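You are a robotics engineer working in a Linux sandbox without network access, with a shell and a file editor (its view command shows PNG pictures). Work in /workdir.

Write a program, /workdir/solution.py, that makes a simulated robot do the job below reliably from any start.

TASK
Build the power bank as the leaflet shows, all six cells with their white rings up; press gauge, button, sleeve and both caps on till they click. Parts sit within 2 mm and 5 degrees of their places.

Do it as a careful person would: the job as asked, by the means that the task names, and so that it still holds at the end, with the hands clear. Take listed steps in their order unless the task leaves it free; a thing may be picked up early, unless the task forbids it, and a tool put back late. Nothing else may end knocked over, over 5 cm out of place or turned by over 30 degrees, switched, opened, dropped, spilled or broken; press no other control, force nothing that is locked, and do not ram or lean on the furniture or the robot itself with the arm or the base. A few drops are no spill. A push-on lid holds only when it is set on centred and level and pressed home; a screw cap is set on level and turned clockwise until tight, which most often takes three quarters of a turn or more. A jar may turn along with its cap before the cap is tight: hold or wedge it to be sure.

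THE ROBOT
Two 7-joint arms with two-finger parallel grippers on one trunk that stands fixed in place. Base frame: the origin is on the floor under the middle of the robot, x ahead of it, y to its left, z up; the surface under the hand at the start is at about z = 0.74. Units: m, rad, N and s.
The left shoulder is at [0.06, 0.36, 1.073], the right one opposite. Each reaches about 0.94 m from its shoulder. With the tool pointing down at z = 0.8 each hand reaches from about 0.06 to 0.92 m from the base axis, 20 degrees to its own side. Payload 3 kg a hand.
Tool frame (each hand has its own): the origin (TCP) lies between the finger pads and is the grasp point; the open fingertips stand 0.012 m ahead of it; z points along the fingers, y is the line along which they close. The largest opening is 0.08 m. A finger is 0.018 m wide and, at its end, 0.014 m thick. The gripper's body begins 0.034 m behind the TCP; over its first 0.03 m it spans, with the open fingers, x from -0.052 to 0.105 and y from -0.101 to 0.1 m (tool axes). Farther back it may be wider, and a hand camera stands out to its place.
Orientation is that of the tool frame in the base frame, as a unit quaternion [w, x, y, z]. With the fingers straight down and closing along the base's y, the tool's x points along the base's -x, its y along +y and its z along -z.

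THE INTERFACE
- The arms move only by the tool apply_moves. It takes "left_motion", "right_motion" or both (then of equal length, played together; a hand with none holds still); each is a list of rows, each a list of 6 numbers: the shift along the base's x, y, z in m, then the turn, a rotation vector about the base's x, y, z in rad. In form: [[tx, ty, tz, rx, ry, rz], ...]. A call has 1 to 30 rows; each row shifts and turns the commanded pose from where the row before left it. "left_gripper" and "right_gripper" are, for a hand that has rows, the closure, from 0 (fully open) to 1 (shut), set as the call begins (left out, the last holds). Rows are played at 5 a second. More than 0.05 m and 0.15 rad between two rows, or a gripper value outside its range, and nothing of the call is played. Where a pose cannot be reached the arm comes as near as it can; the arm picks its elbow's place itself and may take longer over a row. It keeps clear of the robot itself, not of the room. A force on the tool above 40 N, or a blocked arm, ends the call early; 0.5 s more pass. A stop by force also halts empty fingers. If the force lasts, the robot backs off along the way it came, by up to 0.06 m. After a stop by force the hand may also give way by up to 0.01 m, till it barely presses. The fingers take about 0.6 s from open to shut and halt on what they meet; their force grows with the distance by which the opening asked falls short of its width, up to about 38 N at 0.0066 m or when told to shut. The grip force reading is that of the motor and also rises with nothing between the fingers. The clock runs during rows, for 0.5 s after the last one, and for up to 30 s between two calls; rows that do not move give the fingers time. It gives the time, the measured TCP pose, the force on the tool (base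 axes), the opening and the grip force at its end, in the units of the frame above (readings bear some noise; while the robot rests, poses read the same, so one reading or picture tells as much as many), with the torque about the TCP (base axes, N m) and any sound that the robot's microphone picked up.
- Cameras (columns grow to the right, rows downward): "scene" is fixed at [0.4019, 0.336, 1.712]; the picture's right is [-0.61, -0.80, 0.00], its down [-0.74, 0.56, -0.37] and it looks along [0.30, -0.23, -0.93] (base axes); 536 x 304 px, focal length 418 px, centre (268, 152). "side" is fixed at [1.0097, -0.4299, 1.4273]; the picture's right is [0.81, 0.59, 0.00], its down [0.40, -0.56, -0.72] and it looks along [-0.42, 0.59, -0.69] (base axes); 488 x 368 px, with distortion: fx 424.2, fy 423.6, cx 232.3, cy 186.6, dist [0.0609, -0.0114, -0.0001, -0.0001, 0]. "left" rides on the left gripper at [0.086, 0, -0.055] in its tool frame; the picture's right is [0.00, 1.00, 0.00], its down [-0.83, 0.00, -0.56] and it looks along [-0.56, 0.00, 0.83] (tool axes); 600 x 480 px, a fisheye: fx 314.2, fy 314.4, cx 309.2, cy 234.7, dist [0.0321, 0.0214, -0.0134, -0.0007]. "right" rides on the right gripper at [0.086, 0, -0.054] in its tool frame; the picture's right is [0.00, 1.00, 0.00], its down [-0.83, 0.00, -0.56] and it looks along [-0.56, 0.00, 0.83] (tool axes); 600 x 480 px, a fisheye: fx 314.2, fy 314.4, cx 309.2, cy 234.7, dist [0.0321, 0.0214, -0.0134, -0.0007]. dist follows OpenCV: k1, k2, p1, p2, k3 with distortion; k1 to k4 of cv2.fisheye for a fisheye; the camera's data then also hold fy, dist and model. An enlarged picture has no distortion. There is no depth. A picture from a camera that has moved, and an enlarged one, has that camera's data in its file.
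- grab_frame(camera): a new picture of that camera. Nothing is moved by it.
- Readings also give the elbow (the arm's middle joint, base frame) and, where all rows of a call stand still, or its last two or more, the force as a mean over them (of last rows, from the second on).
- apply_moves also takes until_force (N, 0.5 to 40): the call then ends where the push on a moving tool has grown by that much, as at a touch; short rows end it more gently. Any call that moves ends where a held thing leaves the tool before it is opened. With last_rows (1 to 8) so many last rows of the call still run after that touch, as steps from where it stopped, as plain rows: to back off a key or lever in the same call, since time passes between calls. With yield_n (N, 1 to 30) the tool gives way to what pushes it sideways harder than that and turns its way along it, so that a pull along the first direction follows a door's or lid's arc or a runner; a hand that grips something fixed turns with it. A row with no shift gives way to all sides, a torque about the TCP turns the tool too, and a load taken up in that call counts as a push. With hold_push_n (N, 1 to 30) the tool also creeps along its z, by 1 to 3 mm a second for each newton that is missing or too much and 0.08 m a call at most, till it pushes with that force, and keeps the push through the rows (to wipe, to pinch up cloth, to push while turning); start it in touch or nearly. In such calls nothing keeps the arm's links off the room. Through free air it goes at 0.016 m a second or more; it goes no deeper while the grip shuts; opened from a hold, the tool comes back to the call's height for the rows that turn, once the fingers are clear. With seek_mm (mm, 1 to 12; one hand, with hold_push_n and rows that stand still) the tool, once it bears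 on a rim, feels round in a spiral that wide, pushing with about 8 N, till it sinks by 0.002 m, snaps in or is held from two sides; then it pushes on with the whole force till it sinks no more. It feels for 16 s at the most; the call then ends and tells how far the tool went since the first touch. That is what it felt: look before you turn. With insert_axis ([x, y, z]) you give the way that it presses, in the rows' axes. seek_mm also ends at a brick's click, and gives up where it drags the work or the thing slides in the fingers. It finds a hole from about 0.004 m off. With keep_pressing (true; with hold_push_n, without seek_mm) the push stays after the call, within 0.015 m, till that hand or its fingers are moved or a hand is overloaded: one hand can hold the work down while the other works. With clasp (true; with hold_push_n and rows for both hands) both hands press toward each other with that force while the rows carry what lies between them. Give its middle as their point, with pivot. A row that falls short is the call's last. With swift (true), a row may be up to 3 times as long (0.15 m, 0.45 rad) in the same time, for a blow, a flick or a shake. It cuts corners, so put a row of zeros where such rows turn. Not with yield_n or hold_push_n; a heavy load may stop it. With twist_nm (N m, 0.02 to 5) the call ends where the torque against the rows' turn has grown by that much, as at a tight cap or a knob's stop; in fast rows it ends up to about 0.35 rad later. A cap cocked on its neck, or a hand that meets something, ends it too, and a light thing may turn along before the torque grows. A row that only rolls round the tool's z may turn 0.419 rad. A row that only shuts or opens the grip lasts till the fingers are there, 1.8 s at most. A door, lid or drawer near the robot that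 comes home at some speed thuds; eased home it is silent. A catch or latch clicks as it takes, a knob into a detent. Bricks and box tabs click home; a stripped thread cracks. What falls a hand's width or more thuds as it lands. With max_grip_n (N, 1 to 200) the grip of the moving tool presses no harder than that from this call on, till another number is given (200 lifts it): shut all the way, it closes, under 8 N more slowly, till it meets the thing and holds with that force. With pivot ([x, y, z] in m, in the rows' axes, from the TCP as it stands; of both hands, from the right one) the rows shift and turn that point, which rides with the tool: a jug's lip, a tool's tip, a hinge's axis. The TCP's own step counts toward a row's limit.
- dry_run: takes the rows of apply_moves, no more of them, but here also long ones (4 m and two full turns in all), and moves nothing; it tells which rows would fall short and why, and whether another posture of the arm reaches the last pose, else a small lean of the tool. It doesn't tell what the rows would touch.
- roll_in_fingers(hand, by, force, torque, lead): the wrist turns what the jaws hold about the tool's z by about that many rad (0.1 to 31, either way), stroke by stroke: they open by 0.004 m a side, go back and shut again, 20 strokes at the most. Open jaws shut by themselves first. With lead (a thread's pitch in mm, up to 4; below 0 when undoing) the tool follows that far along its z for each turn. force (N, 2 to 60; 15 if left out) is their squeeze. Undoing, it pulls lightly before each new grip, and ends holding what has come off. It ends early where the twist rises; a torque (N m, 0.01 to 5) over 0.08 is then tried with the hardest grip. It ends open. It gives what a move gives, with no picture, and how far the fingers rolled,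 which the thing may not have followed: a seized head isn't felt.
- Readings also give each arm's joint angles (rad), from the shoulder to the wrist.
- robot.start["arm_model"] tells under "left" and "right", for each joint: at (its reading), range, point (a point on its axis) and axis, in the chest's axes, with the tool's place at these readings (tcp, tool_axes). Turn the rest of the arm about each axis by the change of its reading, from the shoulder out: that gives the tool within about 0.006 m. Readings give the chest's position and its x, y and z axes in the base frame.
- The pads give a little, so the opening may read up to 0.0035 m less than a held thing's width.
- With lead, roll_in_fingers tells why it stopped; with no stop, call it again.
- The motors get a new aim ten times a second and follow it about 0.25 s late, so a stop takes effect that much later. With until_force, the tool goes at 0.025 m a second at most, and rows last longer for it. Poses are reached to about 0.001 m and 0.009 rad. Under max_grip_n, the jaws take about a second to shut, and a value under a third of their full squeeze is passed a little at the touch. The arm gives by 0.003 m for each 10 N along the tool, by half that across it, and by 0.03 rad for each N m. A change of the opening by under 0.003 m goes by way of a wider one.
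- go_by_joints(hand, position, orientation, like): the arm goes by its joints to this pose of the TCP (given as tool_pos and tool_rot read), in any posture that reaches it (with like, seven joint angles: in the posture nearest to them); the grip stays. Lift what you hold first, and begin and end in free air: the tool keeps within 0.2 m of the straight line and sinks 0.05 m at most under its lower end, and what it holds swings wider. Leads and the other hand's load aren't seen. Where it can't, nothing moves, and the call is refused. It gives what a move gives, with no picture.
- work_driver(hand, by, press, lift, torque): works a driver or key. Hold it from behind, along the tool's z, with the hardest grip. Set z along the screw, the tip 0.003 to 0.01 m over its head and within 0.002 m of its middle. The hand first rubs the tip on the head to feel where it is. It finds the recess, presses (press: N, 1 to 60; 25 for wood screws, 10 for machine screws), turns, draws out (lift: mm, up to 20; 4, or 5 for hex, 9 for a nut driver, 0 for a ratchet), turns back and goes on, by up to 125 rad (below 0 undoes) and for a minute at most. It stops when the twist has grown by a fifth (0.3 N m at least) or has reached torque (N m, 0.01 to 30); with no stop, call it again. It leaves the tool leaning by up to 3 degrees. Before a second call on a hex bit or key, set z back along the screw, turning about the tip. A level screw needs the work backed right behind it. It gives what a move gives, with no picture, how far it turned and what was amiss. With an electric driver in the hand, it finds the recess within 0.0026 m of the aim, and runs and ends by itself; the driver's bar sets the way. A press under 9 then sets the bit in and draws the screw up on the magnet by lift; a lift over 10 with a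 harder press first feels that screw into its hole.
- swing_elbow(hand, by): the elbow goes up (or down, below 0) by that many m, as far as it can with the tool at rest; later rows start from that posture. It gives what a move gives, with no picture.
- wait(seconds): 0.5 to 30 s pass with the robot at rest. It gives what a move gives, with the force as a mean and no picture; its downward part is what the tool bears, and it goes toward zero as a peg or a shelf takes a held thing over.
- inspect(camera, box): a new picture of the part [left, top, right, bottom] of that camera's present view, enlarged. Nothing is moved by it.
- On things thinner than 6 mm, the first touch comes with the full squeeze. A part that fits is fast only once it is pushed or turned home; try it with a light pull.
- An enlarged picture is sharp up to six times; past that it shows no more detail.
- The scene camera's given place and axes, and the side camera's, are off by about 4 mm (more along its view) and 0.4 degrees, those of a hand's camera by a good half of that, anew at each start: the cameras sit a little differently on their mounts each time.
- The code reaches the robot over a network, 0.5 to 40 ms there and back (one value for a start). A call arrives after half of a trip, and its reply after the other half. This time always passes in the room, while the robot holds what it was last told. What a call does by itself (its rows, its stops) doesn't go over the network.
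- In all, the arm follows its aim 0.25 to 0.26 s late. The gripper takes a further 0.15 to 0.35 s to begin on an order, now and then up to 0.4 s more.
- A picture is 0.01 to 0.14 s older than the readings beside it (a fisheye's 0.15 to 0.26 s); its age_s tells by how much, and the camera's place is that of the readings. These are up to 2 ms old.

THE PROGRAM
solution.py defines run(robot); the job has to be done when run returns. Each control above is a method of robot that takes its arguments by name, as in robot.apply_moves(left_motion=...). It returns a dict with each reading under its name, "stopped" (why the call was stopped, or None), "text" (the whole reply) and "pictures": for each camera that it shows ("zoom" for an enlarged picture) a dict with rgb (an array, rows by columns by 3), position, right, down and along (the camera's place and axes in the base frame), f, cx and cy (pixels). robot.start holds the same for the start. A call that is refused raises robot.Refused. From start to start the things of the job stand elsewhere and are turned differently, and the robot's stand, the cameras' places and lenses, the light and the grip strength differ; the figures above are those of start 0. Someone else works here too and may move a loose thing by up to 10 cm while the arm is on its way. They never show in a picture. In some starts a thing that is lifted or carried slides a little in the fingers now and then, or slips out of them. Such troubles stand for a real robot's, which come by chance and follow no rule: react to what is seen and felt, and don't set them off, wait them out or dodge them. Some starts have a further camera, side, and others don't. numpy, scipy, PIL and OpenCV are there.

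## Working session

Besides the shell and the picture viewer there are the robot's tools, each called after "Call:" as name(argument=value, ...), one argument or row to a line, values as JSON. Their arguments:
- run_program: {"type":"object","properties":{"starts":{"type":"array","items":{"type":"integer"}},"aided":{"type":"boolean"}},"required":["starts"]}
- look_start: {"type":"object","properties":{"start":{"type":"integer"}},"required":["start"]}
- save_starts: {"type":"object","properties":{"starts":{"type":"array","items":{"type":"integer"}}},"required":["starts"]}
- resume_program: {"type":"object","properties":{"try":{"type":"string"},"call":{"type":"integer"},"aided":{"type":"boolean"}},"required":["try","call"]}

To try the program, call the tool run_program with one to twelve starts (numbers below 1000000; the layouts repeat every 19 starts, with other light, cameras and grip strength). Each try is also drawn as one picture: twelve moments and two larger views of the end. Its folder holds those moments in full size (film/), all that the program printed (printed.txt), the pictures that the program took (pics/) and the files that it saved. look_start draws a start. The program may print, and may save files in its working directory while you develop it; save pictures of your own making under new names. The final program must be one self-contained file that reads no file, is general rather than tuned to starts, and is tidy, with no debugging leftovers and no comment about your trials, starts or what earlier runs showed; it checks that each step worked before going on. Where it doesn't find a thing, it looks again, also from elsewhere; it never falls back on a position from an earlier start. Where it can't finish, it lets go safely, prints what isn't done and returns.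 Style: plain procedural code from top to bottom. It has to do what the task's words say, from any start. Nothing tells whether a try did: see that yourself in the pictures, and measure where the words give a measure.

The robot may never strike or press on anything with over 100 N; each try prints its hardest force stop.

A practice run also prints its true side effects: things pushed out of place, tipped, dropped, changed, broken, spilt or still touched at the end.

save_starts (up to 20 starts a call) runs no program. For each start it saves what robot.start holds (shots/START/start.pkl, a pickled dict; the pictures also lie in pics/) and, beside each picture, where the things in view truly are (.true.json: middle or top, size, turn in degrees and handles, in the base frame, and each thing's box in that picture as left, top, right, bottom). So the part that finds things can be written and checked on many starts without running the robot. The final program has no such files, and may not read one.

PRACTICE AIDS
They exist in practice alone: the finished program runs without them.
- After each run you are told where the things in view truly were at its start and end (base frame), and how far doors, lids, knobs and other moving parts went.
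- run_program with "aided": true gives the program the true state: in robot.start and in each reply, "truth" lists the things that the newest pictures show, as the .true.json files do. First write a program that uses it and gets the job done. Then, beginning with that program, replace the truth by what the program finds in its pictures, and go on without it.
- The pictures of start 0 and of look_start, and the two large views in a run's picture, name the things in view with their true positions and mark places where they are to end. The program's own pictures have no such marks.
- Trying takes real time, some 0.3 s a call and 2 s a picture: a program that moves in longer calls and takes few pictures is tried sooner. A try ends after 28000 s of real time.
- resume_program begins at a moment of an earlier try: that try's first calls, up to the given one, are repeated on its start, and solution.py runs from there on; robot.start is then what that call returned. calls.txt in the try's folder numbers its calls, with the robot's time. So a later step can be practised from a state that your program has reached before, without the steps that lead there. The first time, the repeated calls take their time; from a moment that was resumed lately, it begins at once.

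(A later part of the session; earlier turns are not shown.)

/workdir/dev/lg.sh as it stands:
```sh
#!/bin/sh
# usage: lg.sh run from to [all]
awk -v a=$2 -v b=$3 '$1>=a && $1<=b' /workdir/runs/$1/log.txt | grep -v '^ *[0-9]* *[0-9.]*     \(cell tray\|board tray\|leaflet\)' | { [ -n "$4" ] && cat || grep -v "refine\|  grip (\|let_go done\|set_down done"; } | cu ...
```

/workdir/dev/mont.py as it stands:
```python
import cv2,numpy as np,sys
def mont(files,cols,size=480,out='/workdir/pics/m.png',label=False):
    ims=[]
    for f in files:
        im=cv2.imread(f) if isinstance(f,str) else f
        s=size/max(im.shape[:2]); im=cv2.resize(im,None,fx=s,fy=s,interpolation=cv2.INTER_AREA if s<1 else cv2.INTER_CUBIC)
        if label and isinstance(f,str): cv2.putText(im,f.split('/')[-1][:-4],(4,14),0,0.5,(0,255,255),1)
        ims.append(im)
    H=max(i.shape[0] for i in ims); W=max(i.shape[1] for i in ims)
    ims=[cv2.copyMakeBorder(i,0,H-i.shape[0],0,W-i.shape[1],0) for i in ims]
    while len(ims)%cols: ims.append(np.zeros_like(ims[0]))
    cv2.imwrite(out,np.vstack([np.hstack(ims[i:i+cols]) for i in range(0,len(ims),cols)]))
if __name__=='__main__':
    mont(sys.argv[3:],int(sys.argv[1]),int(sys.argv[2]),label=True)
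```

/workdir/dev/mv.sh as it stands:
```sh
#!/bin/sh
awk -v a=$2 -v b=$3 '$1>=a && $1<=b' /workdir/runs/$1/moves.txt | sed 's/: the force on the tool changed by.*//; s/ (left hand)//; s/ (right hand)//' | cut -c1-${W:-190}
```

View /workdir/pics/m.png

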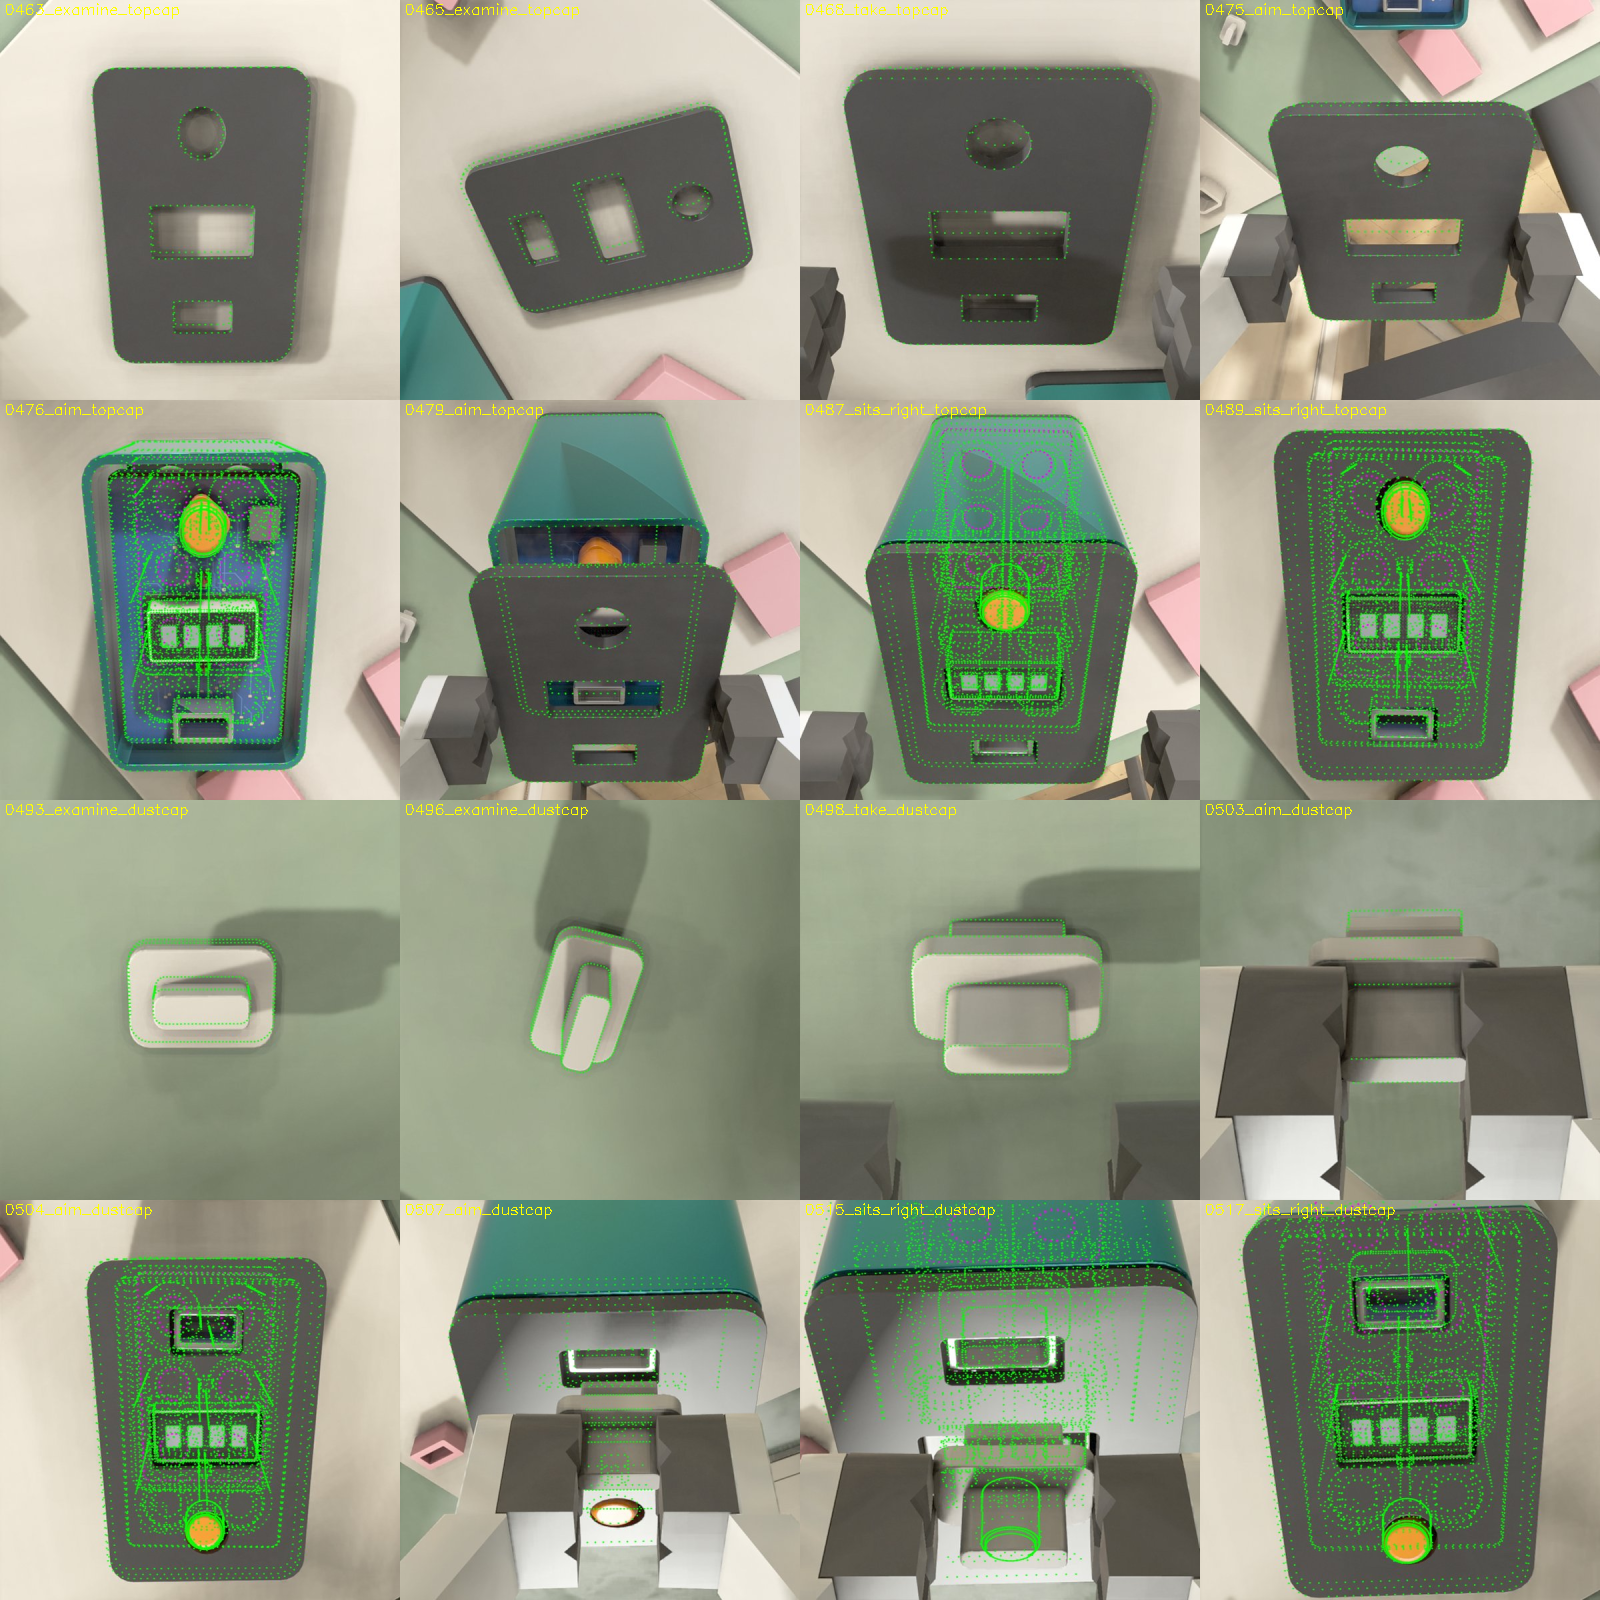

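```bash
cd /workdir; for s in 18 3 8 1 9 11 17 5; do echo == $s; grep "heard" runs/020_start$s/moves.txt | sed 's/: the force on the tool changed by.*//' | cut -c1-170; done; echo; dev/mv.sh 020_start5 518 551; dev/mv.sh 020_start3 590 623
```

```text
== 18
 425  635.7 l lower<feel_in<insert 12 (750.80 137.40 834.70) yaw -28.49 tilt 1.09 F [ 0.2 -0.9  0.9] gap 24.8/36 heard: snap | stopped in row 8 (left hand)
 468  712.4 l lower<feel_in<insert 7 (771.60 125.30 832.00) yaw -29.32 tilt 2.23 F [-0.9 -1.6  5. ] gap 9.2/36 heard: snap
 516  815.5 l lower<feel_in<insert 9 (753.20 135.60 822.00) yaw -29.29 tilt 0.36 F [-3.9  0.3  8.1] gap 52.1/36 heard: snap
 569  917.5 l let_go<insert 5 (753.10 134.90 836.70) yaw 61.18 tilt 0.26 F [-0.2  0.1  1.1] gap 79.0/0 heard: snap
== 3
 502  909.3 r lower<feel_in<insert 9 (710.00 -16.20 838.00) yaw 32.63 tilt 1.24 F [-0.3  0.8  0.8] gap 25.3/22 heard: snap | stopped in row 8 (right hand)
 523  941.7 r lower<feel_in<insert 11 (728.10 -4.60 837.80) yaw 31.72 tilt 3.89 F [0.2 0.  1.3] gap 9.3/22 heard: snap
 548  989.8 l lower<feel_in<insert 14 (707.40 -16.80 828.00) yaw 32.52 tilt 0.41 F [ 1.1  0.4 -0.1] gap 52.0/22 heard: snap | stopped in row 12 (left hand)
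 571 1025.3 l lower<feel_in<insert 14 (708.50 -16.80 844.30) yaw 32.63 tilt 0.51 F [-0.4 -0.3  0. ] gap 51.9/22 heard: pop | stopped in row 11 (left hand)
 574 1032.3 l lower<feel_in<insert 12 (708.30 -16.80 843.20) yaw 32.63 tilt 0.47 F [ 0.2 -0.1  1.3] gap 51.9/22 heard: snap | stopped in row 11 (left hand)
 615 1117.0 l lower<feel_in<insert 11 (689.30 -31.40 850.80) yaw 34.44 tilt 0.11 F [-0.1  0.9  0.3] gap 11.2/22 heard: pop | stopped in row 11 (left hand)
 616 1119.6 l lower<feel_in<insert 11 (690.80 -32.60 850.70) yaw 34.44 tilt 0.16 F [-1.4  1.4  0.8] gap 11.2/22 heard: snap | stopped in row 11 (left hand)
== 8
 399  659.7 r lower<feel_in<insert 10 (713.90 9.40 836.40) yaw -33.83 tilt 1.39 F [-0.3  0.5  1. ] gap 25.0/41 heard: snap | stopped in row 9 (right hand)
 423  701.1 l lower<feel_in<insert 11 (732.70 -3.70 838.80) yaw -33.94 tilt 0.67 F [-0.7 -0.9  3. ] gap 9.3/41 heard: snap
 455  757.1 r lower<feel_in<insert 9 (714.30 8.20 826.90) yaw -33.10 tilt 0.73 F [-2.  -1.2  9.8] gap 52.0/41 heard: snap
 482  802.5 r lower<feel_in<insert 13 (711.80 9.10 844.60) yaw 147.23 tilt 0.41 F [-0.2 -0.2  2.6] gap 51.6/41 heard: pop | stopped in row 13 (right hand)
 484  807.1 r lower<feel_in<insert 19 (712.40 8.70 843.60) yaw 147.23 tilt 0.47 F [ 1.4 -0.8  1.4] gap 51.6/41 heard: snap | stopped in row 15 (right hand)
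 511  857.8 l lower<feel_in<insert 10 (694.30 21.00 848.90) yaw -34.58 tilt 4.43 F [-6.2  3.4 20. ] gap 11.2/41 heard: pop
 512  860.8 l let_go<insert 5 (694.80 20.90 849.50) yaw -34.58 tilt 4.43 F [-0.2  0.3 -0.6] gap 18.5/3 heard: snap
== 1
1044 1949.3 r lower<feel_in<insert 10 (621.30 -57.20 836.40) yaw -0.80 tilt 0.41 F [ 0.5 -0.4  3.1] gap 25.2/26 heard: snap
1068 1994.7 l lower<feel_in<insert 11 (642.70 -57.60 838.20) yaw -0.46 tilt 5.62 F [0.6 0.2 2.4] gap 9.3/26 heard: snap
1103 2069.0 l move<travel<go_over<aim 13 (688.00 -5.20 925.60) yaw 0.34 tilt 0.36 F [-0.2 -0.8 -0.2] gap 0.0/21 heard: thud | stopped in row 10 (left hand): the held thin
== 9
== 11
== 17
== 5
 438  780.2 l lower<feel_in<insert 10 (632.90 148.00 830.80) yaw -0.23 tilt 0.81 F [-0.2 -0.3  1. ] gap 25.4/34 heard: snap | stopped in row 8 (left hand)
 466  825.9 l lower<feel_in<insert 9 (654.40 148.20 833.00) yaw -0.46 tilt 4.28 F [0.5 0.7 3.6] gap 8.9/34 heard: snap
 492  876.1 r lower<feel_in<insert 15 (633.60 147.20 823.00) yaw -0.23 tilt 0.26 F [ 0.2 -0.2 -1.9] gap 51.8/34 heard: snap | stopped in row 13 (right hand)
 517  921.6 r let_go<insert 5 (634.80 148.20 835.80) yaw -0.34 tilt 0.23 F [-0.3  0.1 -0.3] gap 58.8/0 heard: snap
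 543  967.2 r lower<feel_in<insert 10 (611.70 149.40 843.30) yaw 0.80 tilt 0.57 F [ 0.  -1.5 15.2] gap 11.1/34 heard: snap, pop
 544  969.8 r let_go<insert 5 (612.00 149.30 843.80) yaw 0.69 tilt 0.57 F [-0.3  0.2  0.3] gap 18.2/0 heard: snap

 518  923.0 r move<let_go<insert 4 (633.50 147.70 844.00) yaw -0.34 tilt 0.23 F [-0.6  1.   0.7] gap 58.8/0 
 519  924.1 r move<let_go<insert 3 (635.00 147.90 850.20) yaw -0.34 tilt 0.23 F [-0.2  0.4 -0.6] gap 58.8/0 
 521  926.5 r move<travel<go_over<sits_right 9 (665.20 146.60 953.40) yaw -0.34 tilt 0.23 F [0.6 0.7 0.1] gap 58.8/0 
 523  933.1 r move<travel<go_over<examine 21 (679.30 -248.90 845.40) yaw -36.72 tilt 0.11 F [ 0.5 -0.1 -0.2] gap 23.8/0 
 525  936.3 r move<travel<examine 12 (641.20 -212.00 827.00) yaw 37.45 tilt 0.16 F [0.6 0.2 0. ] gap 23.8/0 
 527  940.1 r move<travel<take 14 (635.50 -215.80 779.80) yaw -36.47 tilt 0.26 F [ 0.1 -0.1  0.1] gap 23.8/0 
 529  942.6 r move<take 8 (635.80 -215.60 764.20) yaw -36.25 tilt 0.23 F [0.3 0.3 0.5] gap 23.8/0 
 530  943.5 r settle<take 2 (634.90 -215.40 763.20) yaw -36.25 tilt 0.23 F [-0.6  0.   0.5] gap 23.8/0 
 531  944.5 r settle<take 2 (635.90 -215.60 763.00) yaw -36.22 tilt 0.26 F [-0.4  0.1  0.4] gap 23.8/0 
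 532  946.4 r take 5 (635.90 -215.60 763.00) yaw -36.22 tilt 0.26 F [-0.7  0.5  0.5] gap 11.1/34 
 533  947.9 r move<take 5 (635.50 -215.40 774.80) yaw -36.22 tilt 0.36 F [-0.6  0.7  0.2] gap 11.1/34 
 534  953.2 r move<travel<go_over<aim 23 (666.90 148.40 943.20) yaw 0.00 tilt 0.46 F [-0.2 -0.2 -0.5] gap 11.1/34 
 537  956.4 r move<travel<aim<insert 9 (611.30 149.10 857.10) yaw 0.34 tilt 0.41 F [ 0.4  0.2 -0.9] gap 11.1/34 
 538  957.5 r move<aim<insert 3 (611.20 149.10 857.20) yaw 0.34 tilt 0.41 F [-0.6 -0.5 -0.5] gap 11.1/33 
 540  959.1 r feel_in<insert 3 (611.10 149.10 852.60) yaw 0.92 tilt 0.41 F [ 0.3  0.2 -0.1] gap 11.1/34 
 541  961.8 r lower<feel_in<insert 16 (611.50 149.60 848.20) yaw 0.80 tilt 0.41 F [ 0.2  0.2 -0.7] gap 11.1/34 stopped in row 11
 542  964.7 r lower<feel_in<insert 12 (611.80 149.10 844.20) yaw 0.80 tilt 0.58 F [2.3 0.2 5.7] gap 11.1/34 
 543  967.2 r lower<feel_in<insert 10 (611.70 149.40 843.30) yaw 0.80 tilt 0.57 F [ 0.  -1.5 15.2] gap 11.1/34 heard: snap, pop
 544  969.8 r let_go<insert 5 (612.00 149.30 843.80) yaw 0.69 tilt 0.57 F [-0.3  0.2  0.3] gap 18.2/0 heard: snap
 545  971.1 r move<let_go<insert 4 (610.80 148.90 849.50) yaw 1.15 tilt 0.51 F [ 1.   1.  -0.9] gap 18.2/0 
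 546  972.3 r move<let_go<insert 3 (612.50 149.70 859.90) yaw 0.57 tilt 0.57 F [-0.9 -0.1  0.7] gap 18.2/0 
 548  974.5 r move<travel<go_over<sits_right 8 (666.80 149.90 926.90) yaw 0.57 tilt 0.57 F [ 0.8 -0.7 -0.1] gap 18.2/0 
 550  978.0 r move<go_home<clear_hands 7 (667.30 148.90 967.00) yaw 0.57 tilt 0.65 F [ 0.1 -0.6 -0.1] gap 18.2/0 
 551  984.5 r move<travel<go_home<clear_hands 29 (399.50 -449.00 1021.10) yaw 0.11 tilt 0.32 F [0.2 0.4 0.3] gap 18.2/0 
 590 1070.6 l move<travel<set_down 30 (605.00 112.10 785.50) yaw -30.08 tilt 34.03 F [-0.4 -0.5 -0.2] gap 11.4/22 
 592 1073.1 l move<set_down 9 (603.40 112.70 770.10) yaw -28.68 tilt 34.02 F [-0.6  0.2 -0.2] gap 11.4/22 
 593 1075.5 l lower<set_down 11 (603.70 112.60 764.80) yaw -28.68 tilt 34.02 F [-0.6  0.8  0.5] gap 11.4/22 stopped in row 9
 594 1077.2 l let_go<set_down 5 (603.70 112.60 764.80) yaw -28.68 tilt 34.02 F [-0.8  0.3 -0.2] gap 24.3/0 
 595 1078.5 l move<let_go<set_down 4 (603.10 112.20 779.50) yaw -28.68 tilt 34.02 F [ 0.7  1.  -0.1] gap 24.3/0 
 596 1079.9 l move<travel<go_over<examine 3 (603.10 112.50 786.20) yaw -28.68 tilt 34.02 F [-0.5  0.7 -0.2] gap 24.3/0 
 597 1081.8 l move<travel<go_over<examine 7 (654.20 81.20 839.40) yaw -29.91 tilt 0.16 F [ 0.6 -0.2 -0.2] gap 24.3/0 
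 599 1085.0 l move<travel<examine 12 (611.40 118.20 820.40) yaw 44.67 tilt 0.23 F [ 0.3 -0.4 -0.6] gap 24.3/0 
 601 1095.0 l move<travel<take 14 (603.80 113.10 777.90) yaw -29.18 tilt 0.32 F [-0.3 -0.1 -0.4] gap 24.3/0 
 603 1097.6 l move<take 8 (604.10 113.60 764.40) yaw -29.18 tilt 0.32 F [ 0.9  0.7 -0.8] gap 24.3/0 
 604 1098.5 l settle<take 2 (604.30 112.70 762.70) yaw -29.18 tilt 0.16 F [ 0.7 -0.2 -0.7] gap 24.3/0 
 605 1100.4 l take 5 (604.30 112.70 762.70) yaw -29.18 tilt 0.16 F [0.1 0.1 0.4] gap 11.2/22 
 606 1101.9 l move<take 5 (604.20 112.90 774.90) yaw -29.18 tilt 0.16 F [ 0.  -0.4 -0.8] gap 11.2/22 
 607 1106.0 l move<travel<go_over<aim 17 (755.30 9.50 944.90) yaw 33.46 tilt 0.62 F [ 0.  -0.7  0.1] gap 11.2/22 
 610 1109.1 l move<travel<aim<insert 9 (688.40 -32.20 863.00) yaw 34.44 tilt 1.54 F [-0.4  1.1 -0.2] gap 11.2/22 
 611 1110.2 l move<aim<insert 3 (688.40 -32.30 862.90) yaw 34.44 tilt 1.54 F [0.3 0.6 0. ] gap 11.2/22 
 613 1111.8 l feel_in<insert 3 (688.80 -31.60 857.10) yaw 34.44 tilt 0.36 F [-0.4 -0.6  0.1] gap 11.2/22 
 614 1114.3 l lower<feel_in<insert 15 (689.50 -31.30 852.50) yaw 34.44 tilt 0.36 F [-0.6  0.8  0.5] gap 11.2/22 stopped in row 10
 615 1117.0 l lower<feel_in<insert 11 (689.30 -31.40 850.80) yaw 34.44 tilt 0.11 F [-0.1  0.9  0.3] gap 11.2/22 heard: pop | stopped in row 11
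 616 1119.6 l lower<feel_in<insert 11 (690.80 -32.60 850.70) yaw 34.44 tilt 0.16 F [-1.4  1.4  0.8] gap 11.2/22 heard: snap | stopped in row 11
 617 1121.6 l let_go<insert 5 (690.80 -32.60 850.30) yaw 34.44 tilt 0.16 F [-0.1 -0.7  0.5] gap 18.2/0 
 618 1122.9 l move<let_go<insert 4 (691.80 -33.10 866.00) yaw 34.44 tilt 0.32 F [-0.7  0.3  0.8] gap 18.2/0 
 620 1125.2 l move<travel<go_over<sits_right 8 (742.50 -0.40 926.30) yaw 34.44 tilt 0.73 F [-0.7 -0.2 -0.6] gap 18.2/0 
 622 1128.4 l move<go_home<clear_hands 6 (742.50 -0.20 966.10) yaw 34.44 tilt 0.73 F [-0.2  0.9 -1.3] gap 18.2/0 
 623 1134.1 l move<travel<go_home<clear_hands 25 (399.10 450.60 1018.60) yaw -0.11 tilt 0.26 F [-0.8  0.7  0.7] gap 18.2/0 
```

```bash
cd /workdir; grep -n ">> Trouble" runs/020_start3/log.txt | cut -c1-100; dev/lg.sh 020_start3 44 135 | grep -v "^ *[0-9]* *[0-9.]*     [a-z]" | head -30; dev/mv.sh 020_start3 45 56; python3 dev/mont.py 4 400 $(ls runs/020_start3/v/*.jpg | sed -n 5,12p)
```

```text
35:  53   94.0 >> Trouble with the foot: the fingers missed the foot.
69: 103  191.5 >> Trouble with the foot: the fingers missed the foot.
291: 306  544.3 >> Trouble with the cell: the cell has slid in the fingers.
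357: 370  660.5 >> Trouble with the cell: the left arm fell short.
  44   44.7 SURVEY 44s 20
  44   44.7 ==== STEP 0 foot real 240
  44   44.7 PLAN foot : foot left stage cost 1.2 from (797.33 148.84 740.00) yaw 80.38 tilt 0.00 to (738.75 -0.75 744.99) yaw 90.00 tilt 0.00 w 48 m 0.006 tool (791.20 149.88 757.74) yaw 170
  46   80.8 EXAMINE foot (797.86 148.42 740.00) yaw 80.44 tilt 0.00 err [ 0.9 -0.6 -0. ] yaw 0.4 T0 flat  0.4s
  46   80.8 PLAN foot : foot left stage cost 1.1 from (797.86 148.42 740.00) yaw 80.44 tilt 0.00 to (738.75 -0.75 744.99) yaw 90.00 tilt 0.00 w 48 m 0.006 tool (800.04 148.05 756.36) yaw 170
  53   94.0   TROUBLE in take the fingers missed the foot
  53   94.0 TAKE foot (797.86 148.42 740.00) yaw 80.48 tilt 0.02 err [ 0.9 -0.6 -0. ] yaw 0.5 T0 flat  0.5s
  53   94.0 >> Trouble with the foot: the fingers missed the foot.
  55  102.4 clear_hands done 
  93  142.2 SURVEY 40s 20
  93  142.2 ==== STEP 0 foot real 449
  93  142.2 PLAN foot : foot left stage cost 1.4 from (797.00 148.54 739.99) yaw 80.44 tilt 0.00 to (705.75 -14.25 744.99) yaw 120.00 tilt 0.00 w 48 m 0.006 tool (779.25 151.53 756.49) yaw 1
  95  177.9 EXAMINE foot (799.18 147.69 740.00) yaw 80.52 tilt 0.00 err [ 2.2 -1.3 -0. ] yaw 0.5 T0 flat  0.4s
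  95  177.9 PLAN foot : foot left stage cost 1.4 from (799.18 147.69 740.00) yaw 80.52 tilt 0.00 to (738.75 -0.75 744.99) yaw 120.00 tilt 0.00 w 48 m 0.006 tool (775.44 151.66 757.00) yaw 17
 103  191.5   TROUBLE in take the fingers missed the foot
 103  191.5 TAKE foot (798.57 147.87 739.96) yaw 80.49 tilt 0.04 err [ 1.6 -0.1 -0. ] yaw -0.5 T0 flat  0.4s
 103  191.5 >> Trouble with the foot: the fingers missed the foot.
 105  199.8 clear_hands done 
  45   80.8 l move<travel<go_over<examine 28 (726.00 164.40 858.20) yaw 170.43 tilt 11.28 F [ 0.4  0.2 -0.4] gap 60.0/0 
  47   86.2 l move<travel<take 9 (801.60 147.50 770.90) yaw 170.43 tilt 11.28 F [1.2 0.3 0.9] gap 60.0/0 
  49   88.5 l move<take 7 (801.00 148.00 757.20) yaw 170.43 tilt 11.28 F [ 0.7 -1.  -0.5] gap 60.0/0 
  50   89.5 l settle<take 2 (801.10 148.00 756.10) yaw 170.43 tilt 11.28 F [ 0.2 -0.3 -0.3] gap 60.0/0 
  51   90.4 l settle<take 2 (800.00 148.30 756.10) yaw 170.43 tilt 11.28 F [-1.2 -0.8  1. ] gap 60.0/0 
  52   92.3 l take 5 (799.80 148.00 756.00) yaw 170.43 tilt 11.39 F [0.  0.  0.2] gap 51.2/22 
  53   94.0 l take 4 (799.70 148.00 756.00) yaw 170.43 tilt 11.39 F [ 0.9  0.  -0.3] gap 60.8/0 
  54   95.8 l move<go_home<clear_hands 6 (799.70 148.00 796.30) yaw 170.43 tilt 11.39 F [1.  0.3 0.3] gap 60.8/0 
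  55  102.4 l move<travel<go_home<clear_hands 30 (399.30 449.80 1019.30) yaw 0.00 tilt 0.11 F [-0.1  0.5  0.1] gap 60.8/0 
  56  106.0 r move<photograph_table<survey 15 (796.30 -121.50 1000.00) yaw -80.18 tilt 0.26 F [ 0.1 -0.1  1.3] gap 80.1/0 
```

View /workdir/pics/m.png

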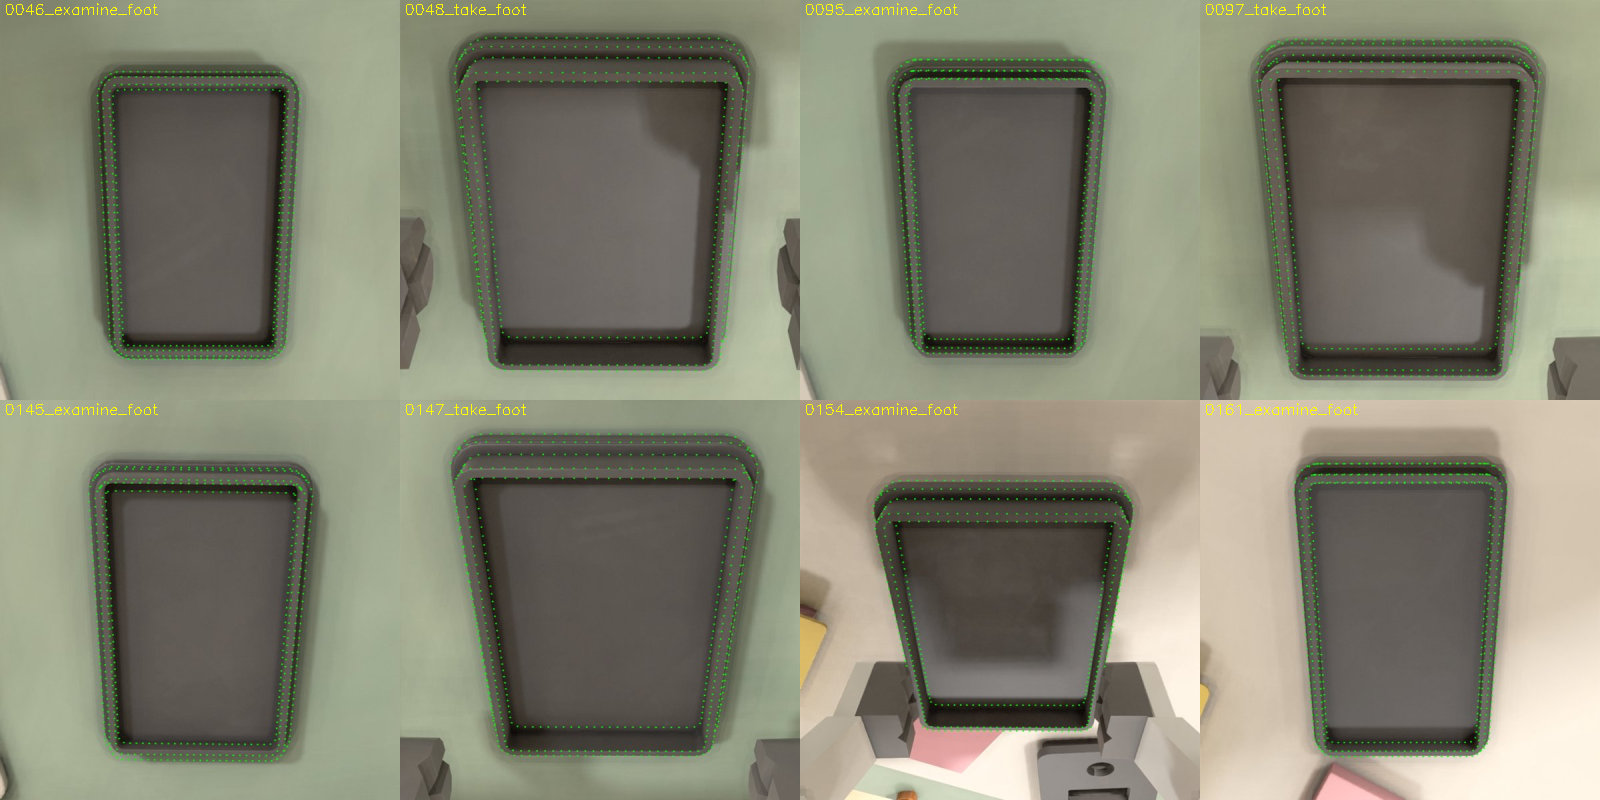

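```bash
cd /workdir; dev/lg.sh 020_start3 290 440 all | grep -v "^ *[0-9]* *[0-9.]*     [a-z ]* (" | cut -c1-170 | head -90; dev/mv.sh 020_start3 294 312
```

```text
 290  518.7   feel_in done 
 292  522.2   let_go done 
 295  524.4     refine foot+green+grey+cell+cell+cell [293, 295]  s=0.46 n=1687 (706.48 -15.32 745.22) yaw -59.65 tilt 0.08
 295  524.4     refine cell [293, 295] STEADY s=0.51 n=332 (683.09 -17.25 752.04) yaw -149.65 tilt 0.10
 295  524.4     refine cell [293, 295] ASKEW s=0.51 n=340 (683.21 -17.17 752.18) yaw -149.67 tilt 0.07
 295  524.4   SITS_RIGHT cell (683.09 -17.25 752.04) yaw -149.65 tilt 0.10 err [ 0.1 -0.2  0.5] yaw -84.7 T0  True 0.9s
 295  524.4 INSERT cell (683.09 -17.25 752.04) yaw -149.65 tilt 0.10 err [ 0.1 -0.2  0.5] yaw -84.7 T0   2.2s
 295  524.4 >> The cell is in place.
 295  524.4 ==== STEP 7 cell real 1196
 295  524.4 PLAN cell : cell left seat cost 0.2 from (606.28 197.29 740.00) yaw -18.71 tilt 0.00 to (729.97 -13.75 751.93) yaw -14.67 tilt 0.11 w 18 m 0.006 tool (608.50 
 297  529.0   refine cell [297] NEAR s=0.95 n=182 (606.54 197.82 740.15) yaw -18.71 tilt 0.06
 297  529.0   refine cell [297] LEVEL s=0.95 n=182 (606.53 197.84 740.00) yaw -17.03 tilt 0.00
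 297  529.0 EXAMINE cell (606.53 197.84 740.00) yaw -17.03 tilt 0.00 err [ 0.5 -0.2  0.5] yaw 26.0 T0 flat  0.3s
 297  529.0 PLAN cell : cell left seat cost 0.2 from (606.53 197.84 740.00) yaw -17.03 tilt 0.00 to (729.97 -13.75 751.93) yaw -14.67 tilt 0.11 w 18 m 0.006 tool (608.88 
 299  531.5   refine cell [297, 299] NEAR s=0.77 n=362 (606.74 197.89 740.23) yaw -17.03 tilt 0.12
 299  531.5   refine cell [297, 299] LEVEL s=0.73 n=362 (606.68 197.88 740.01) yaw -16.99 tilt 0.01
 299  531.5   refine cell [299] STEADY s=0.78 n=180 (606.92 197.83 740.01) yaw -16.98 tilt 0.02
 304  539.3 TAKE cell (607.26 198.31 751.82) yaw -62.26 tilt 0.20 err [ 1.2 -0.7  0.3] yaw -19.3 T1 flat  0.3s
 306  544.3       refine cell [306] IN_GRIP s=0.17 n=142 (753.84 -28.29 816.67) yaw -14.69 tilt 1.93
 306  544.3       refine cell [306] SLID s=0.48 n=131 (730.90 -23.95 821.45) yaw -14.66 tilt 23.18
 306  544.3     TROUBLE in aim the cell has slid in the fingers
 306  544.3   AIM cell (730.90 -23.95 821.45) yaw -14.66 tilt 23.18 err [ 1.3 -0.   0.3] yaw -12.7 T25 flat  0.3s
 306  544.3   TROUBLE in insert the cell has slid in the fingers
 306  544.3 INSERT cell (730.90 -23.95 821.45) yaw -14.66 tilt 23.18 err [ 1.3 -0.   0.3] yaw -12.7 T25 flat  0.3s
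 306  544.3 >> Trouble with the cell: the cell has slid in the fingers.
 309  549.8       refine cell [309] IN_GRIP s=0.42 n=140 (597.78 -44.51 765.26) yaw 0.18 tilt 1.34
 309  549.8       refine cell [309] SLID s=0.46 n=132 (597.17 -44.44 765.07) yaw 0.13 tilt 5.79
 313  557.5     let_go done 
 313  557.5   set_down done 
 315  564.8 clear_hands done 
 315  564.8 ==== STEP 7 cell real 1264
 315  564.8 PLAN cell : cell left seat cost 0.2 from (599.94 -45.30 745.01) yaw 0.00 tilt 0.00 to (729.97 -13.75 751.93) yaw -14.67 tilt 0.11 w 18 m 0.006 tool (604.27 -4
 317  570.8   refine cell [317] NEAR s=0.84 n=176 (599.64 -46.04 744.58) yaw 0.28 tilt 0.14
 317  570.8   refine cell [317] LEVEL s=0.84 n=182 (599.42 -45.95 745.01) yaw -2.15 tilt 0.01
 317  570.8 EXAMINE cell (599.42 -45.95 745.01) yaw -2.15 tilt 0.01 err [0.4 0.1 0.5] yaw -13.1 T0 flat  0.3s
 317  570.8 PLAN cell : cell left seat cost 0.2 from (599.42 -45.95 745.01) yaw -2.15 tilt 0.01 to (729.97 -13.75 751.93) yaw -14.67 tilt 0.11 w 18 m 0.006 tool (603.65 -
 319  573.4   refine cell [317, 319] NEAR s=0.52 n=360 (599.52 -45.99 745.50) yaw -2.15 tilt 0.19
 319  573.4   refine cell [317, 319] LEVEL s=0.50 n=362 (599.47 -45.95 745.02) yaw -2.37 tilt 0.01
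 319  573.4   refine cell [319] STEADY s=0.77 n=179 (600.08 -45.76 745.01) yaw -2.42 tilt 0.06
 323  580.3 TAKE cell (600.31 -45.43 757.11) yaw -32.52 tilt 0.08 err [ 1.3 -0.4  0.6] yaw -43.5 T1 flat  0.3s
 325  583.8       refine cell [325] IN_GRIP s=0.57 n=143 (750.76 -30.06 815.08) yaw -14.65 tilt 0.55
 325  583.8       refine cell [325] SLID s=0.57 n=143 (750.76 -30.06 815.08) yaw -14.65 tilt 0.56
 326  583.8     refine foot+green+grey+cell+cell+cell [326] LEVEL s=0.37 n=1149 (707.23 -16.11 745.23) yaw -58.31 tilt 0.10
 329  588.0       refine cell [329] IN_GRIP s=0.26 n=87 (731.05 -14.52 769.62) yaw -13.41 tilt 1.70
 329  588.0       refine cell [329] SLID s=0.57 n=89 (733.68 -15.39 772.23) yaw -13.39 tilt 3.42
 329  588.0     refine grey [329] STEADY s=0.43 n=144 (706.61 -16.74 750.41) yaw -57.89 tilt 0.10
 329  588.0   AIM cell (733.68 -15.39 772.23) yaw -13.39 tilt 3.42 err [-0.2 -0.   0.6] yaw -42.4 T4 flat  0.9s
 335  598.1   feel_in done 
 337  601.6   let_go done 
 340  603.5     refine foot+green+grey+cell+cell+cell [338, 340]  s=0.34 n=2288 (707.31 -16.41 745.25) yaw -58.87 tilt 0.08
 340  603.5     refine cell [338, 340] STEADY s=0.66 n=215 (730.82 -14.48 751.91) yaw -13.90 tilt 0.14
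 340  603.5     refine cell [338, 340] ASKEW s=0.71 n=215 (730.07 -14.02 751.60) yaw -13.89 tilt 1.09
 340  603.5   SITS_RIGHT cell (730.82 -14.48 751.91) yaw -13.90 tilt 0.14 err [ 0.9 -0.5  0.4] yaw -43.9 T1 flat True 1.0s
 340  603.5 INSERT cell (730.82 -14.48 751.91) yaw -13.90 tilt 0.14 err [ 0.9 -0.5  0.4] yaw -43.9 T1 flat  2.2s
 340  603.5 >> The cell is in place.
 340  603.5 ==== STEP 8 cell real 1366
 340  603.5 PLAN cell : cell left stage cost 1.5 from (883.84 451.63 740.00) yaw -14.66 tilt 0.01 to (599.25 -45.75 745.01) yaw 0.00 tilt 0.00 w 18 m 0.006 tool (882.50 4
 342  611.7   refine cell [342] NEAR s=0.92 n=180 (883.71 452.12 739.67) yaw -14.51 tilt 0.12
 342  611.7   refine cell [342] LEVEL s=0.93 n=180 (883.56 452.10 740.00) yaw -23.13 tilt 0.00
 342  611.7 EXAMINE cell (883.56 452.10 740.00) yaw -23.13 tilt 0.00 err [0.6 0.1 0.4] yaw -78.1 T0 flat  0.2s
 342  611.7 PLAN cell : cell left stage cost 1.5 from (883.56 452.10 740.00) yaw -23.13 tilt 0.00 to (599.25 -45.75 745.01) yaw 0.00 tilt 0.00 w 18 m 0.006 tool (882.23 4
 344  616.2   refine cell [342, 344] NEAR s=0.50 n=356 (883.47 452.11 740.25) yaw -23.13 tilt 0.10
 344  616.2   refine cell [342, 344] LEVEL s=0.49 n=357 (883.58 452.09 740.00) yaw -23.03 tilt 0.00
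 344  616.2   refine cell [344] STEADY s=0.74 n=176 (884.20 451.61 740.04) yaw -23.02 tilt 0.01
 348  623.4 TAKE cell (884.50 452.18 752.24) yaw 7.24 tilt 0.03 err [ 1.5  0.2 -0.3] yaw -47.8 T0 flat  0.3s
 351  630.7     refine cell [351] IN_GRIP s=0.41 n=132 (599.94 -45.38 764.87) yaw -0.21 tilt 0.30
 351  630.7     refine cell [351] SLID s=0.41 n=127 (599.18 -45.27 764.91) yaw -0.22 tilt 3.80
 351  630.7   grip (20.98 0.15 54.39) yaw 0.04 tilt 22.30
 355  638.6   let_go done 
 355  638.6 set_down done 
 355  638.6 PLAN cell : cell left seat cost -0.1 from (599.32 -45.65 745.01) yaw 0.00 tilt 0.00 to (694.82 -36.22 752.04) yaw -103.89 tilt 0.11 w 18 m 0.006 tool (603.65 
 358  642.3   refine cell [358] NEAR s=0.80 n=178 (599.01 -46.09 744.74) yaw -0.01 tilt 0.12
 358  642.3   refine cell [358] LEVEL s=0.80 n=182 (598.85 -46.06 745.01) yaw -0.74 tilt 0.02
 358  642.3 EXAMINE cell (598.85 -46.06 745.01) yaw -0.74 tilt 0.02 err [ 0.8 -0.1  0.5] yaw -48.7 T0 flat  0.2s
 358  642.3 PLAN cell : cell left seat cost -0.1 from (598.85 -46.06 745.01) yaw -0.74 tilt 0.02 to (694.82 -36.22 752.04) yaw -103.89 tilt 0.11 w 18 m 0.006 tool (603.14
 360  644.7   refine cell [358, 360] NEAR s=0.69 n=361 (598.98 -45.89 744.99) yaw -0.74 tilt 0.11
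 360  644.7   refine cell [358, 360] LEVEL s=0.67 n=361 (598.92 -45.95 745.01) yaw -0.80 tilt 0.01
 360  644.7   refine cell [360] STEADY s=0.77 n=178 (599.06 -45.81 744.99) yaw -0.82 tilt 0.06
 364  651.6 TAKE cell (599.28 -45.79 757.39) yaw -30.85 tilt 0.33 err [ 1.2 -0.9 -0.2] yaw -78.9 T0 flat  0.3s
 366  655.1       refine cell [366] IN_GRIP s=0.58 n=143 (694.48 -61.27 816.76) yaw -103.48 tilt 0.13
 366  655.1       refine cell [366] SLID s=0.58 n=143 (694.48 -61.26 816.77) yaw -103.49 tilt 0.13
 367  655.1     refine foot+green+grey+cell+cell+cell [367] LEVEL s=0.41 n=1236 (707.79 -16.31 745.26) yaw -58.22 tilt 0.11
 370  660.5     TROUBLE in aim the left arm fell short
 370  660.5   AIM cell (697.63 -38.08 775.80) yaw -103.49 tilt 0.39 err [-0.6 -1.  -1.7] yaw -78.5 T0 flat  0.7s
 370  660.5   TROUBLE in insert the left arm fell short
 370  660.5 INSERT cell (697.63 -38.08 775.80) yaw -103.49 tilt 0.39 err [-0.6 -1.  -1.7] yaw -78.5 T0 flat  0.8s
 370  660.5 >> Trouble with the cell: the left arm fell short.
 373  666.9       refine cell [373] IN_GRIP s=0.49 n=139 (597.87 2.78 767.87) yaw -30.22 tilt 0.41
 373  666.9       refine cell [373] SLID s=0.50 n=139 (597.75 2.86 768.14) yaw -30.22 tilt 0.31
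 377  674.9     let_go done 
 294  524.4 l move<travel<go_over<sits_right 8 (730.30 8.70 899.00) yaw 30.02 tilt 0.36 F [-0.3  0.2  0.9] gap 24.3/0 
 296  529.0 l move<travel<go_over<examine 14 (627.80 148.00 887.50) yaw -63.76 tilt 0.36 F [-0.3  0.2  1. ] gap 30.6/0 
 298  531.5 l move<travel<take 8 (608.70 193.90 826.50) yaw -61.75 tilt 0.11 F [ 0.6  0.  -0.1] gap 30.6/0 
 300  534.0 l move<take 9 (609.30 193.30 802.40) yaw -61.75 tilt 0.11 F [-0.5 -0.5  0.3] gap 30.6/0 
 301  534.9 l settle<take 2 (609.50 193.30 802.10) yaw -62.26 tilt 0.23 F [-1.   0.3 -0.2] gap 30.6/0 
 302  535.9 l settle<take 2 (609.40 193.50 800.50) yaw -62.26 tilt 0.23 F [ 0.8 -0.4 -0.2] gap 30.6/0 
 303  537.8 l take 5 (609.40 193.50 800.50) yaw -62.26 tilt 0.23 F [-0.1 -0.3  0.4] gap 17.3/22 
 304  539.3 l move<take 5 (609.40 193.80 812.30) yaw -62.26 tilt 0.23 F [ 0.   0.1 -0.7] gap 17.3/22 
 305  544.3 l move<travel<go_over<aim 21 (757.70 -30.70 877.20) yaw -14.70 tilt 0.11 F [ 0.   0.5 -0.6] gap 17.3/22 
 307  546.3 l move<free_hand<clear_hands 6 (757.90 -30.60 892.50) yaw -14.70 tilt 0.16 F [0.3 0.4 0.1] gap 17.3/22 
 308  549.8 l move<travel<set_down<free_hand 12 (602.20 -44.30 827.80) yaw 0.12 tilt 23.07 F [ 0.8  0.2 -0.5] gap 17.3/22 
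 310  552.2 l move<set_down<free_hand<clear_hands 9 (603.30 -45.50 811.50) yaw 0.12 tilt 24.24 F [0.5 0.7 0.6] gap 17.3/23 
 311  554.0 l lower<set_down<free_hand<clear_hands 11 (603.30 -45.40 807.80) yaw 0.12 tilt 24.24 F [ 0.2 -0.2  0.8] gap 17.3/22 stopped in row 6
 312  555.9 l let_go<set_down<free_hand<clear_hands 5 (603.30 -45.50 807.90) yaw -0.00 tilt 24.49 F [-0.3  0.6  0.3] gap 24.7/0 
```

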